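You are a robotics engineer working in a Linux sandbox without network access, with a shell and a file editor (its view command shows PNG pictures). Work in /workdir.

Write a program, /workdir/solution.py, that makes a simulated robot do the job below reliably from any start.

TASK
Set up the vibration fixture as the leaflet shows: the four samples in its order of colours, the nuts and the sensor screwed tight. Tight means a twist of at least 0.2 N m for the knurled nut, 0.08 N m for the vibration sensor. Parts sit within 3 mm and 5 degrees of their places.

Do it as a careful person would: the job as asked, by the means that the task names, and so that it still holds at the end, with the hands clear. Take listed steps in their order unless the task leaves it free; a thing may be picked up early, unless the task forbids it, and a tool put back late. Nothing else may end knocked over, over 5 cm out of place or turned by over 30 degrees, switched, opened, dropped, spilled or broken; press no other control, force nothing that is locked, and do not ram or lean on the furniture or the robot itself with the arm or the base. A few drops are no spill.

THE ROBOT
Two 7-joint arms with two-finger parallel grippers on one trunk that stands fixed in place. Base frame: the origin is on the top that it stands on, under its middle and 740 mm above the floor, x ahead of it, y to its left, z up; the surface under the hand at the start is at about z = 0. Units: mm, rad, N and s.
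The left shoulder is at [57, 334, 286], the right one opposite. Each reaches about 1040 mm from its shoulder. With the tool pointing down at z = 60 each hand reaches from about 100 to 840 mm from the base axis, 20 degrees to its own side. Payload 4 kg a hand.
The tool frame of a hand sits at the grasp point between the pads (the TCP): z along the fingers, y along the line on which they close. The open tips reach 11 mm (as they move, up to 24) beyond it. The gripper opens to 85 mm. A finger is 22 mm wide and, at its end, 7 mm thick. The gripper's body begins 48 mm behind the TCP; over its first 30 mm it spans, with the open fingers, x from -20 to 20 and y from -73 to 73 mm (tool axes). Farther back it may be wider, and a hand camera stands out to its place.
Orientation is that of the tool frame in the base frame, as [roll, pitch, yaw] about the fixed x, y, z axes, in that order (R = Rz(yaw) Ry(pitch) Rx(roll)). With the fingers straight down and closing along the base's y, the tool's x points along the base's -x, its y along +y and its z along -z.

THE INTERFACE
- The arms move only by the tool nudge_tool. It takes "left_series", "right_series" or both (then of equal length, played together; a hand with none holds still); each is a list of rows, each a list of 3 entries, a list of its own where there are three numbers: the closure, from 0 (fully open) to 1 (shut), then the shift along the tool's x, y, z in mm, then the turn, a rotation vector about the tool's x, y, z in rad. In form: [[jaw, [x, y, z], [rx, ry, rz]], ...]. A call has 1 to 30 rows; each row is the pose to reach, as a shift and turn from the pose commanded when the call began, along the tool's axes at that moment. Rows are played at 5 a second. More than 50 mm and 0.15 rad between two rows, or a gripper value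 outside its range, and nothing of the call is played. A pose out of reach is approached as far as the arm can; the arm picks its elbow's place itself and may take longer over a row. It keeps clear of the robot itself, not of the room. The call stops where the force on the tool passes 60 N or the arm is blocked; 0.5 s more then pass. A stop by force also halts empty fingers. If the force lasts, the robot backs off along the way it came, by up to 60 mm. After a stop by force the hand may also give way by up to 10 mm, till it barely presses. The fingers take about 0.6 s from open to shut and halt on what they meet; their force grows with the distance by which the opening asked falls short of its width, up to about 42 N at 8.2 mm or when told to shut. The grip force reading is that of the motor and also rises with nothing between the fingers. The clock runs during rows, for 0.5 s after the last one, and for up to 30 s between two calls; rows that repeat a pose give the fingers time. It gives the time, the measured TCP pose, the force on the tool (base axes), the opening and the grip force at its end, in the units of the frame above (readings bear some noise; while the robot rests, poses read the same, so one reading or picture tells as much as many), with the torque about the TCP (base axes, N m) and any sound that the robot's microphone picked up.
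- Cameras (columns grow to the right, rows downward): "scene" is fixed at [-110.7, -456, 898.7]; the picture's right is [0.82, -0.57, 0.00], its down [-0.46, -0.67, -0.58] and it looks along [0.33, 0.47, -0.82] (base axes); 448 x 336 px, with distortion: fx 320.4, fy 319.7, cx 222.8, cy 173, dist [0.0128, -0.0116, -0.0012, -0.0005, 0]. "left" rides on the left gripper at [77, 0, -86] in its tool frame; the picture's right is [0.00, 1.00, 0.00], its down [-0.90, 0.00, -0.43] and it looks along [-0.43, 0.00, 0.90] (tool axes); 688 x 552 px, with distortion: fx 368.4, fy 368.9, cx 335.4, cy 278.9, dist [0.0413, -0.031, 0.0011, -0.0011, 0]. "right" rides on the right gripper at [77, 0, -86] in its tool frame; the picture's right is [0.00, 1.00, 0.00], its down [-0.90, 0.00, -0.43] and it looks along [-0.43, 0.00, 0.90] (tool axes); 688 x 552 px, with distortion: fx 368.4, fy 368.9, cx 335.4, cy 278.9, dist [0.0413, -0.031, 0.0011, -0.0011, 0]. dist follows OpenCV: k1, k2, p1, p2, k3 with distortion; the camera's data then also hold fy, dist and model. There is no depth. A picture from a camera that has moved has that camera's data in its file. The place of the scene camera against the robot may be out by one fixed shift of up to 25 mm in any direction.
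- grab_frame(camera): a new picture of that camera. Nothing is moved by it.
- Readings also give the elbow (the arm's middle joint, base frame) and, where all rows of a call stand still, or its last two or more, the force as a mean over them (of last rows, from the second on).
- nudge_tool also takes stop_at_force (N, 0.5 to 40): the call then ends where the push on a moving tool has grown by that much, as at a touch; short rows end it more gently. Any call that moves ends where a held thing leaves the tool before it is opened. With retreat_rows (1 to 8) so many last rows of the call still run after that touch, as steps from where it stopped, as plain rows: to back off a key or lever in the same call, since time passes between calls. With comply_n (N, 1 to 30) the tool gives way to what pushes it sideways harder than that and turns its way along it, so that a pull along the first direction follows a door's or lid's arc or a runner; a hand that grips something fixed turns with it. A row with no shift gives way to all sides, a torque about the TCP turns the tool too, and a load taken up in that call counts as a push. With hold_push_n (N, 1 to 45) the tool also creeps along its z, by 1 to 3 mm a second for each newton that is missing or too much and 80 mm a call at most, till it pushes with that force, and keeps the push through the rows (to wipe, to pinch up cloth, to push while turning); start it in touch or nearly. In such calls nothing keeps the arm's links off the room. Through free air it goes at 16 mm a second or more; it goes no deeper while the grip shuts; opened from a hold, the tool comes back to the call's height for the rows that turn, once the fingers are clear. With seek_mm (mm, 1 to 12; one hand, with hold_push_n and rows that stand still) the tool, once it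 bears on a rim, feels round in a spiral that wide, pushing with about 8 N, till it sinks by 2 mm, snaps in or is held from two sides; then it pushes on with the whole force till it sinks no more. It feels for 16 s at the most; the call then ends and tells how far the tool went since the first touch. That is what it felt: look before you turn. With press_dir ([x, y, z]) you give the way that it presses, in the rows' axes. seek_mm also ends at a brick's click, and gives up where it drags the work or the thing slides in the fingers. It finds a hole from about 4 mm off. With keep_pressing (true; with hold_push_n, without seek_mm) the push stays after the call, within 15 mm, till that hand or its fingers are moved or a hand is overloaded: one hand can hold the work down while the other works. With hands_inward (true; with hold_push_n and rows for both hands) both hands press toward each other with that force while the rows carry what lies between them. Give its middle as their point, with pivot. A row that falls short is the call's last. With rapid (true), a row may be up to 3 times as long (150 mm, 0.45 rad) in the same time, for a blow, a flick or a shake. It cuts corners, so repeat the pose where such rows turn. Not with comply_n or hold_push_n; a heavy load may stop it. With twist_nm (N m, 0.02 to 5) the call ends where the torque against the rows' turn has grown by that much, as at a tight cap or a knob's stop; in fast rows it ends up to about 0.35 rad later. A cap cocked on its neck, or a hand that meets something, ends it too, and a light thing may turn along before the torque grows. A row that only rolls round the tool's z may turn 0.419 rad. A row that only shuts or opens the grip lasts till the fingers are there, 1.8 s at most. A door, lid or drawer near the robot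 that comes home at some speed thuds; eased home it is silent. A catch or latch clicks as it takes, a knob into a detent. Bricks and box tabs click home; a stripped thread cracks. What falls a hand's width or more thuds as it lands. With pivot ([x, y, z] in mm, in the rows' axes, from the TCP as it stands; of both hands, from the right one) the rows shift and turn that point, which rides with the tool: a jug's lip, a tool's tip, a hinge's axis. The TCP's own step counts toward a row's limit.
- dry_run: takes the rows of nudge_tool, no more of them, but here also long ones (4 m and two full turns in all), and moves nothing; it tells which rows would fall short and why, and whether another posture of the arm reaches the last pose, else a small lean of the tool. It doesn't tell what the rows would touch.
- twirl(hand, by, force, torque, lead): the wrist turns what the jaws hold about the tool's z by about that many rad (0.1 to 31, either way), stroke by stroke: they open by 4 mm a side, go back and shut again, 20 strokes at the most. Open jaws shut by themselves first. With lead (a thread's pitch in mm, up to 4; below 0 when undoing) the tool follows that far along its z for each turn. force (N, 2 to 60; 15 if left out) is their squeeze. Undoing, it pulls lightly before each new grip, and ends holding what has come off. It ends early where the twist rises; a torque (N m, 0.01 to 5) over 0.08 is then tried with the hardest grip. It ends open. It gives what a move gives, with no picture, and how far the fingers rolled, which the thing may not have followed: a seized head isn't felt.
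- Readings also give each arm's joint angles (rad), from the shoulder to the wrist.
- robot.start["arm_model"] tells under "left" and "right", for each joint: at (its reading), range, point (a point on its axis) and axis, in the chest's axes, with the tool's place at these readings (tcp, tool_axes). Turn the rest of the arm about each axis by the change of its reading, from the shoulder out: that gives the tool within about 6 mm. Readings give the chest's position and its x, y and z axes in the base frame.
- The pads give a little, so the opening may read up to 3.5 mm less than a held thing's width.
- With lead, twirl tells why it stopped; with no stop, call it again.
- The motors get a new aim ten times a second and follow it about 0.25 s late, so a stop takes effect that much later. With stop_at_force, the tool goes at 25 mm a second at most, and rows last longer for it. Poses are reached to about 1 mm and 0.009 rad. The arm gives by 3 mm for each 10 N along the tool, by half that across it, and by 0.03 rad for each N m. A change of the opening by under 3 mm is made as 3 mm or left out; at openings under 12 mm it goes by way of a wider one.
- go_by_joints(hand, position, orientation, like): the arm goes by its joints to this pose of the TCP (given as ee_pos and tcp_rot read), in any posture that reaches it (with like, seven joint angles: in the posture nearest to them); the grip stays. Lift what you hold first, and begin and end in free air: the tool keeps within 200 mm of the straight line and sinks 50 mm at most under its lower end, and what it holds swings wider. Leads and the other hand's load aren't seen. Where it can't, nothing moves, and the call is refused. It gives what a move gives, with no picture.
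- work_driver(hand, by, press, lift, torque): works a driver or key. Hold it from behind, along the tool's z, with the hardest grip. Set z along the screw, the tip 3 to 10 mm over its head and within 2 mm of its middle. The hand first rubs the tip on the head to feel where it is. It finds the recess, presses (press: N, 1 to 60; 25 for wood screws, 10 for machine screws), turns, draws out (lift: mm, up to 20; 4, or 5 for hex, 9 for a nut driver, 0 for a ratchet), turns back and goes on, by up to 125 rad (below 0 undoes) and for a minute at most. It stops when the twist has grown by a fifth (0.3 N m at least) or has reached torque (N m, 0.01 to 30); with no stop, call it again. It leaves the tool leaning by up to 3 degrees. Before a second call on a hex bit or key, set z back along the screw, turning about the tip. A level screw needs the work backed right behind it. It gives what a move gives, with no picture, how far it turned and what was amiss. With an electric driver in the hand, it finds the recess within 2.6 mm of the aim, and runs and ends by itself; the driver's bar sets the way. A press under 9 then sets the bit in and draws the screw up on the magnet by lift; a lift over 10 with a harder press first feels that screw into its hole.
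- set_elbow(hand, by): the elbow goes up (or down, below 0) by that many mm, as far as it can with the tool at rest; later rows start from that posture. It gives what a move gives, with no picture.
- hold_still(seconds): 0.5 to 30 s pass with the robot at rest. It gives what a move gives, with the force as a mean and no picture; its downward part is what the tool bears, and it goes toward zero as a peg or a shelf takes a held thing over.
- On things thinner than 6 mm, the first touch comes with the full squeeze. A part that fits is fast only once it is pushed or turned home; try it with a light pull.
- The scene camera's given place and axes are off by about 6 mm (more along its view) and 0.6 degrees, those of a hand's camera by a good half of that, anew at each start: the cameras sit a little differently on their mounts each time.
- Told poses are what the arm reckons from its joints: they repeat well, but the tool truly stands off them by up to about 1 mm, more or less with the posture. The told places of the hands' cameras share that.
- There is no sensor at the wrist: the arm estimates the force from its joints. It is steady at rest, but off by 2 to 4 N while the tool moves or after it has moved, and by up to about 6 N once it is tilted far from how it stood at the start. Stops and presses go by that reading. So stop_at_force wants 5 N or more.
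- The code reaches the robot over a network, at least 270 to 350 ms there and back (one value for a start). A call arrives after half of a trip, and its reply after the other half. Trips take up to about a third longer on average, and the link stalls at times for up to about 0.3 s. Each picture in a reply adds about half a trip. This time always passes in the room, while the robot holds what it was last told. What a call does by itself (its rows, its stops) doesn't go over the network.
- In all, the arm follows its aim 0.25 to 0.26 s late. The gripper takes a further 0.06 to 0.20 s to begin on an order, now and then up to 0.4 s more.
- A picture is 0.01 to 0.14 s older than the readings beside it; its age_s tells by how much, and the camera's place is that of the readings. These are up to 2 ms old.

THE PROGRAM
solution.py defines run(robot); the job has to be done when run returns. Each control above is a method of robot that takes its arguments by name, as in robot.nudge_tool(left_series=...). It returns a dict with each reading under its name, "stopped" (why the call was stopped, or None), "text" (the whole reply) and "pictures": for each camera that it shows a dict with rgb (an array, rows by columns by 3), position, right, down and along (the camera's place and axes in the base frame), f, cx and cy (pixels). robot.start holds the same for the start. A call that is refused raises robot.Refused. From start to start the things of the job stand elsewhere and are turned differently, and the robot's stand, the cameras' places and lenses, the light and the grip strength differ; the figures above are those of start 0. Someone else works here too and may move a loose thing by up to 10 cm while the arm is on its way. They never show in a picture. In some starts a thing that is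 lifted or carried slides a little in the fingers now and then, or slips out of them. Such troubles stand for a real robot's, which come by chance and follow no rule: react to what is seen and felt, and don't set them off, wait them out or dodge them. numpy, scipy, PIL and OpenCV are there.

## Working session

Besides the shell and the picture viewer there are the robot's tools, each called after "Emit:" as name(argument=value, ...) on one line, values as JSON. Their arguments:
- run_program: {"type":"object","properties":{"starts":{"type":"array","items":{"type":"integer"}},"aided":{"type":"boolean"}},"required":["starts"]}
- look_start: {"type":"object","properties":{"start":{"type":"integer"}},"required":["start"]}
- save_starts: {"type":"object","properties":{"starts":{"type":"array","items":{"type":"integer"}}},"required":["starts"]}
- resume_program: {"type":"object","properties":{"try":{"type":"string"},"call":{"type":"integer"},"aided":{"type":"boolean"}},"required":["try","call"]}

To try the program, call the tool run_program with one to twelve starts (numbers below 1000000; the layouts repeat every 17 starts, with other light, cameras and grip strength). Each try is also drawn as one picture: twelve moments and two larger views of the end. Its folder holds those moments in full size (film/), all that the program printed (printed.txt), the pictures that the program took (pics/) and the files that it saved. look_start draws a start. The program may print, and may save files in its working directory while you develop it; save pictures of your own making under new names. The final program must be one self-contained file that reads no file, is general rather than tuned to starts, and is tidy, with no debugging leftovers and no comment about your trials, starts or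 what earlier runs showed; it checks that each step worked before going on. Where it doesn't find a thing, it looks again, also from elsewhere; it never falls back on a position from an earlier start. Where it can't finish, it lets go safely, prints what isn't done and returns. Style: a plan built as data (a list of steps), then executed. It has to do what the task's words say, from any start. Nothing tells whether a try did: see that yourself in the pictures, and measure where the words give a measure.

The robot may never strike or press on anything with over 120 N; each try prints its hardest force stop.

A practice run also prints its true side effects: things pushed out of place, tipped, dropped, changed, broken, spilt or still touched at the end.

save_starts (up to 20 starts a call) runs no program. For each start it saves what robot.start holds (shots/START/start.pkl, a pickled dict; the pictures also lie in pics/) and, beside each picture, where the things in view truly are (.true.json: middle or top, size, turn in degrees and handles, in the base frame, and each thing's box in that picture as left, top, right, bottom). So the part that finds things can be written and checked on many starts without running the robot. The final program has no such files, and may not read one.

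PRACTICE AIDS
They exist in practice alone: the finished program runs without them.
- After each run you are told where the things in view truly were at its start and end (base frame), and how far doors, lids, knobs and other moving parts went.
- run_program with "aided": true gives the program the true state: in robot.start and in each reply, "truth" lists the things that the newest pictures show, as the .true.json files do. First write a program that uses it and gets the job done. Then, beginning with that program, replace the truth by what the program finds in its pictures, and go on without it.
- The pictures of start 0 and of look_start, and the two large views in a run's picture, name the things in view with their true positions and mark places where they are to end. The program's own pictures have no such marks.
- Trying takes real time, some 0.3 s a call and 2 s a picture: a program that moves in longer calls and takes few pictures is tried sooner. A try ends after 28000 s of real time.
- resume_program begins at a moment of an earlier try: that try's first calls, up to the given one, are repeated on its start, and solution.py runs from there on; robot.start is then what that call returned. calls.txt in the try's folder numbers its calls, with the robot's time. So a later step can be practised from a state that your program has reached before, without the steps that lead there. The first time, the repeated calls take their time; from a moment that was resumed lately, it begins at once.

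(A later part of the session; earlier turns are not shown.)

```bash
cd /workdir; cmp solution.py runs/038_start222/solution.py && cmp solution.py runs/037_start211/solution.py && echo same-as-tested; python3 dev/lint.py; sed -n 1,30p solution.py; echo ----; grep -n -i -E "open\(|pickle|truth|debug|trial|todo|\.save|imwrite|print\(" solution.py; echo ----; grep -n "# " solution.py | grep -v -e "-----" | cut -c1-170 | head -70
```

```text
same-as-tested
used once: ['__post_init__']
undefined: set()
long: [] blank runs: 0
"""Sets up the vibration fixture as its leaflet shows.

The hand cameras are calibrated on the hole pattern of the base plate, the parts are found by
fitting their shapes to the pictures, and the job is a list of steps (see `plan`) that are
carried out and checked one by one. Units: mm, rad, N. Poses are 4 x 4 matrices.
"""
import itertools
from collections import namedtuple
from contextlib import suppress
from dataclasses import dataclass, replace
from functools import cached_property, partial

import cv2
import numpy as np
from numpy.linalg import inv, norm
from scipy.ndimage import map_coordinates
from scipy.optimize import least_squares
from scipy.spatial import ConvexHull
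from scipy.spatial.transform import Rotation

PI = np.pi
RANDOM = np.random.default_rng(0)


class Trouble(Exception):
    """Something did not work out; the step that met it may be tried again."""


class NoWay(Trouble):
    """An arm can't get to a pose."""
----
2340:            print(f"Mishap: {trouble}")
2364:        print("The fixture is set up.")
2367:        print(f"Given up, as {trouble}. Not done: {left}.")
----
34:# Geometry
187:# The robot's body
320:# The shapes of the things
469:# The leaflet's origin is the middle of its lower edge; x points away from the reader.
478:# Pictures
481:# Ranges of lightness, warmth and greenness, each as the logarithm of a ratio to the table's.
887:# Moving the arms
902:        self.failed = []        # the tool poses that it did not get to, or in which it did not get hold of a part
947:    # Rows
998:    # Postures
1021:    # Routes
1147:    # Looking
1176:# The parts
1181:    hold: np.ndarray            # the part's pose in the tool frame
1184:    fits: bool                  # the other grips serve only to turn the part or bring it to a better place
1185:    poise: np.ndarray = None    # a pose on an edge in which to let the part go, so that it falls over
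1186:    margin: float = 8.0         # the least by which the fingers open wider than the part
1193:    look: str                   # the material that gives it away
1194:    rests: list                 # the ways in which it can lie on the table, the usual one first
1195:    likes: np.ndarray           # the turns that leave it the same
1197:    seen_as: Shape = None       # its shape together with what it stands in
1198:    mark: Shape = None          # the little that tells its top from its bottom
1199:    slack: float = 6.0          # how far it may slide in the fingers and still be fitted
1200:    tipping: list = ()          # the grips for when it lies the wrong way up
1201:    pose: np.ndarray = None     # None while it is lost or in a hand
1204:    handled: bool = False       # if so, it may have come to lie in any way
1244:THIN = 3.0      # a part whose middle lies lower than this is caught only by the corners of tips that skim the table
1363:# The workplace, as far as it is known
1366:# In the plate's frame: the table's free top and the partitions round it.
1439:    # Finding the bearings
1490:    # Finding the parts
1528:            sure -= 0.1     # the few edges of its blank underside are found on its top as well
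1650:# Choosing grips
1810:# Taking parts and putting them down
1987:# Fitting parts
1994:    pose: np.ndarray            # in the plate's frame
1995:    depth: float                # how far above its place the part first meets the fixture
1996:    pitch: float = 0.0          # of its thread
1998:    guided: bool = True         # whether the fixture holds the part all round
1999:    base: "Seat" = None         # the part that it sits on, if that is a better guide than the plate
2162:# Screwing
2296:# The job
```

View /workdir/runs/038_start222/film.png

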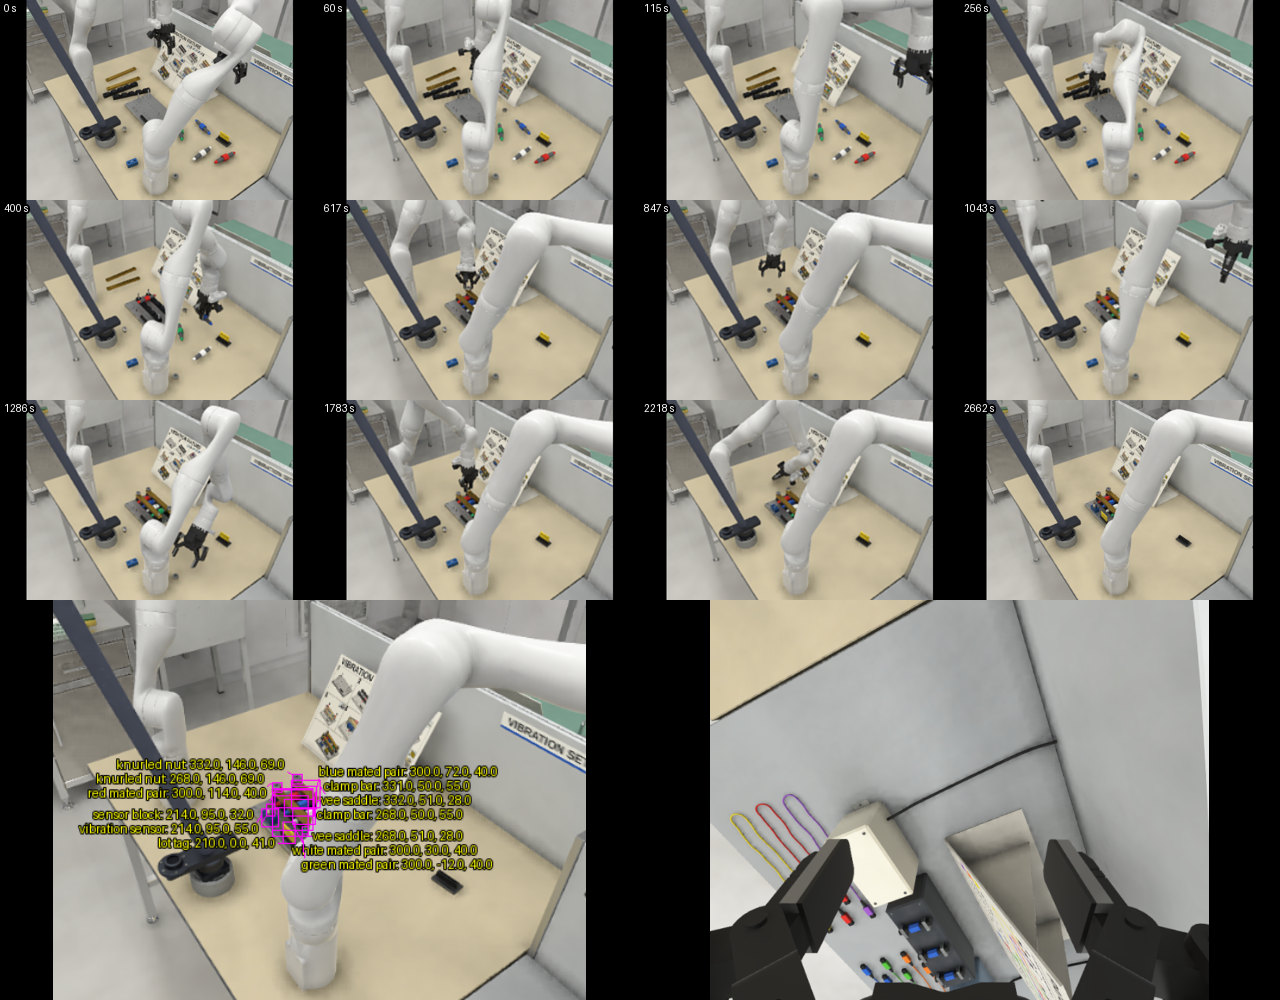

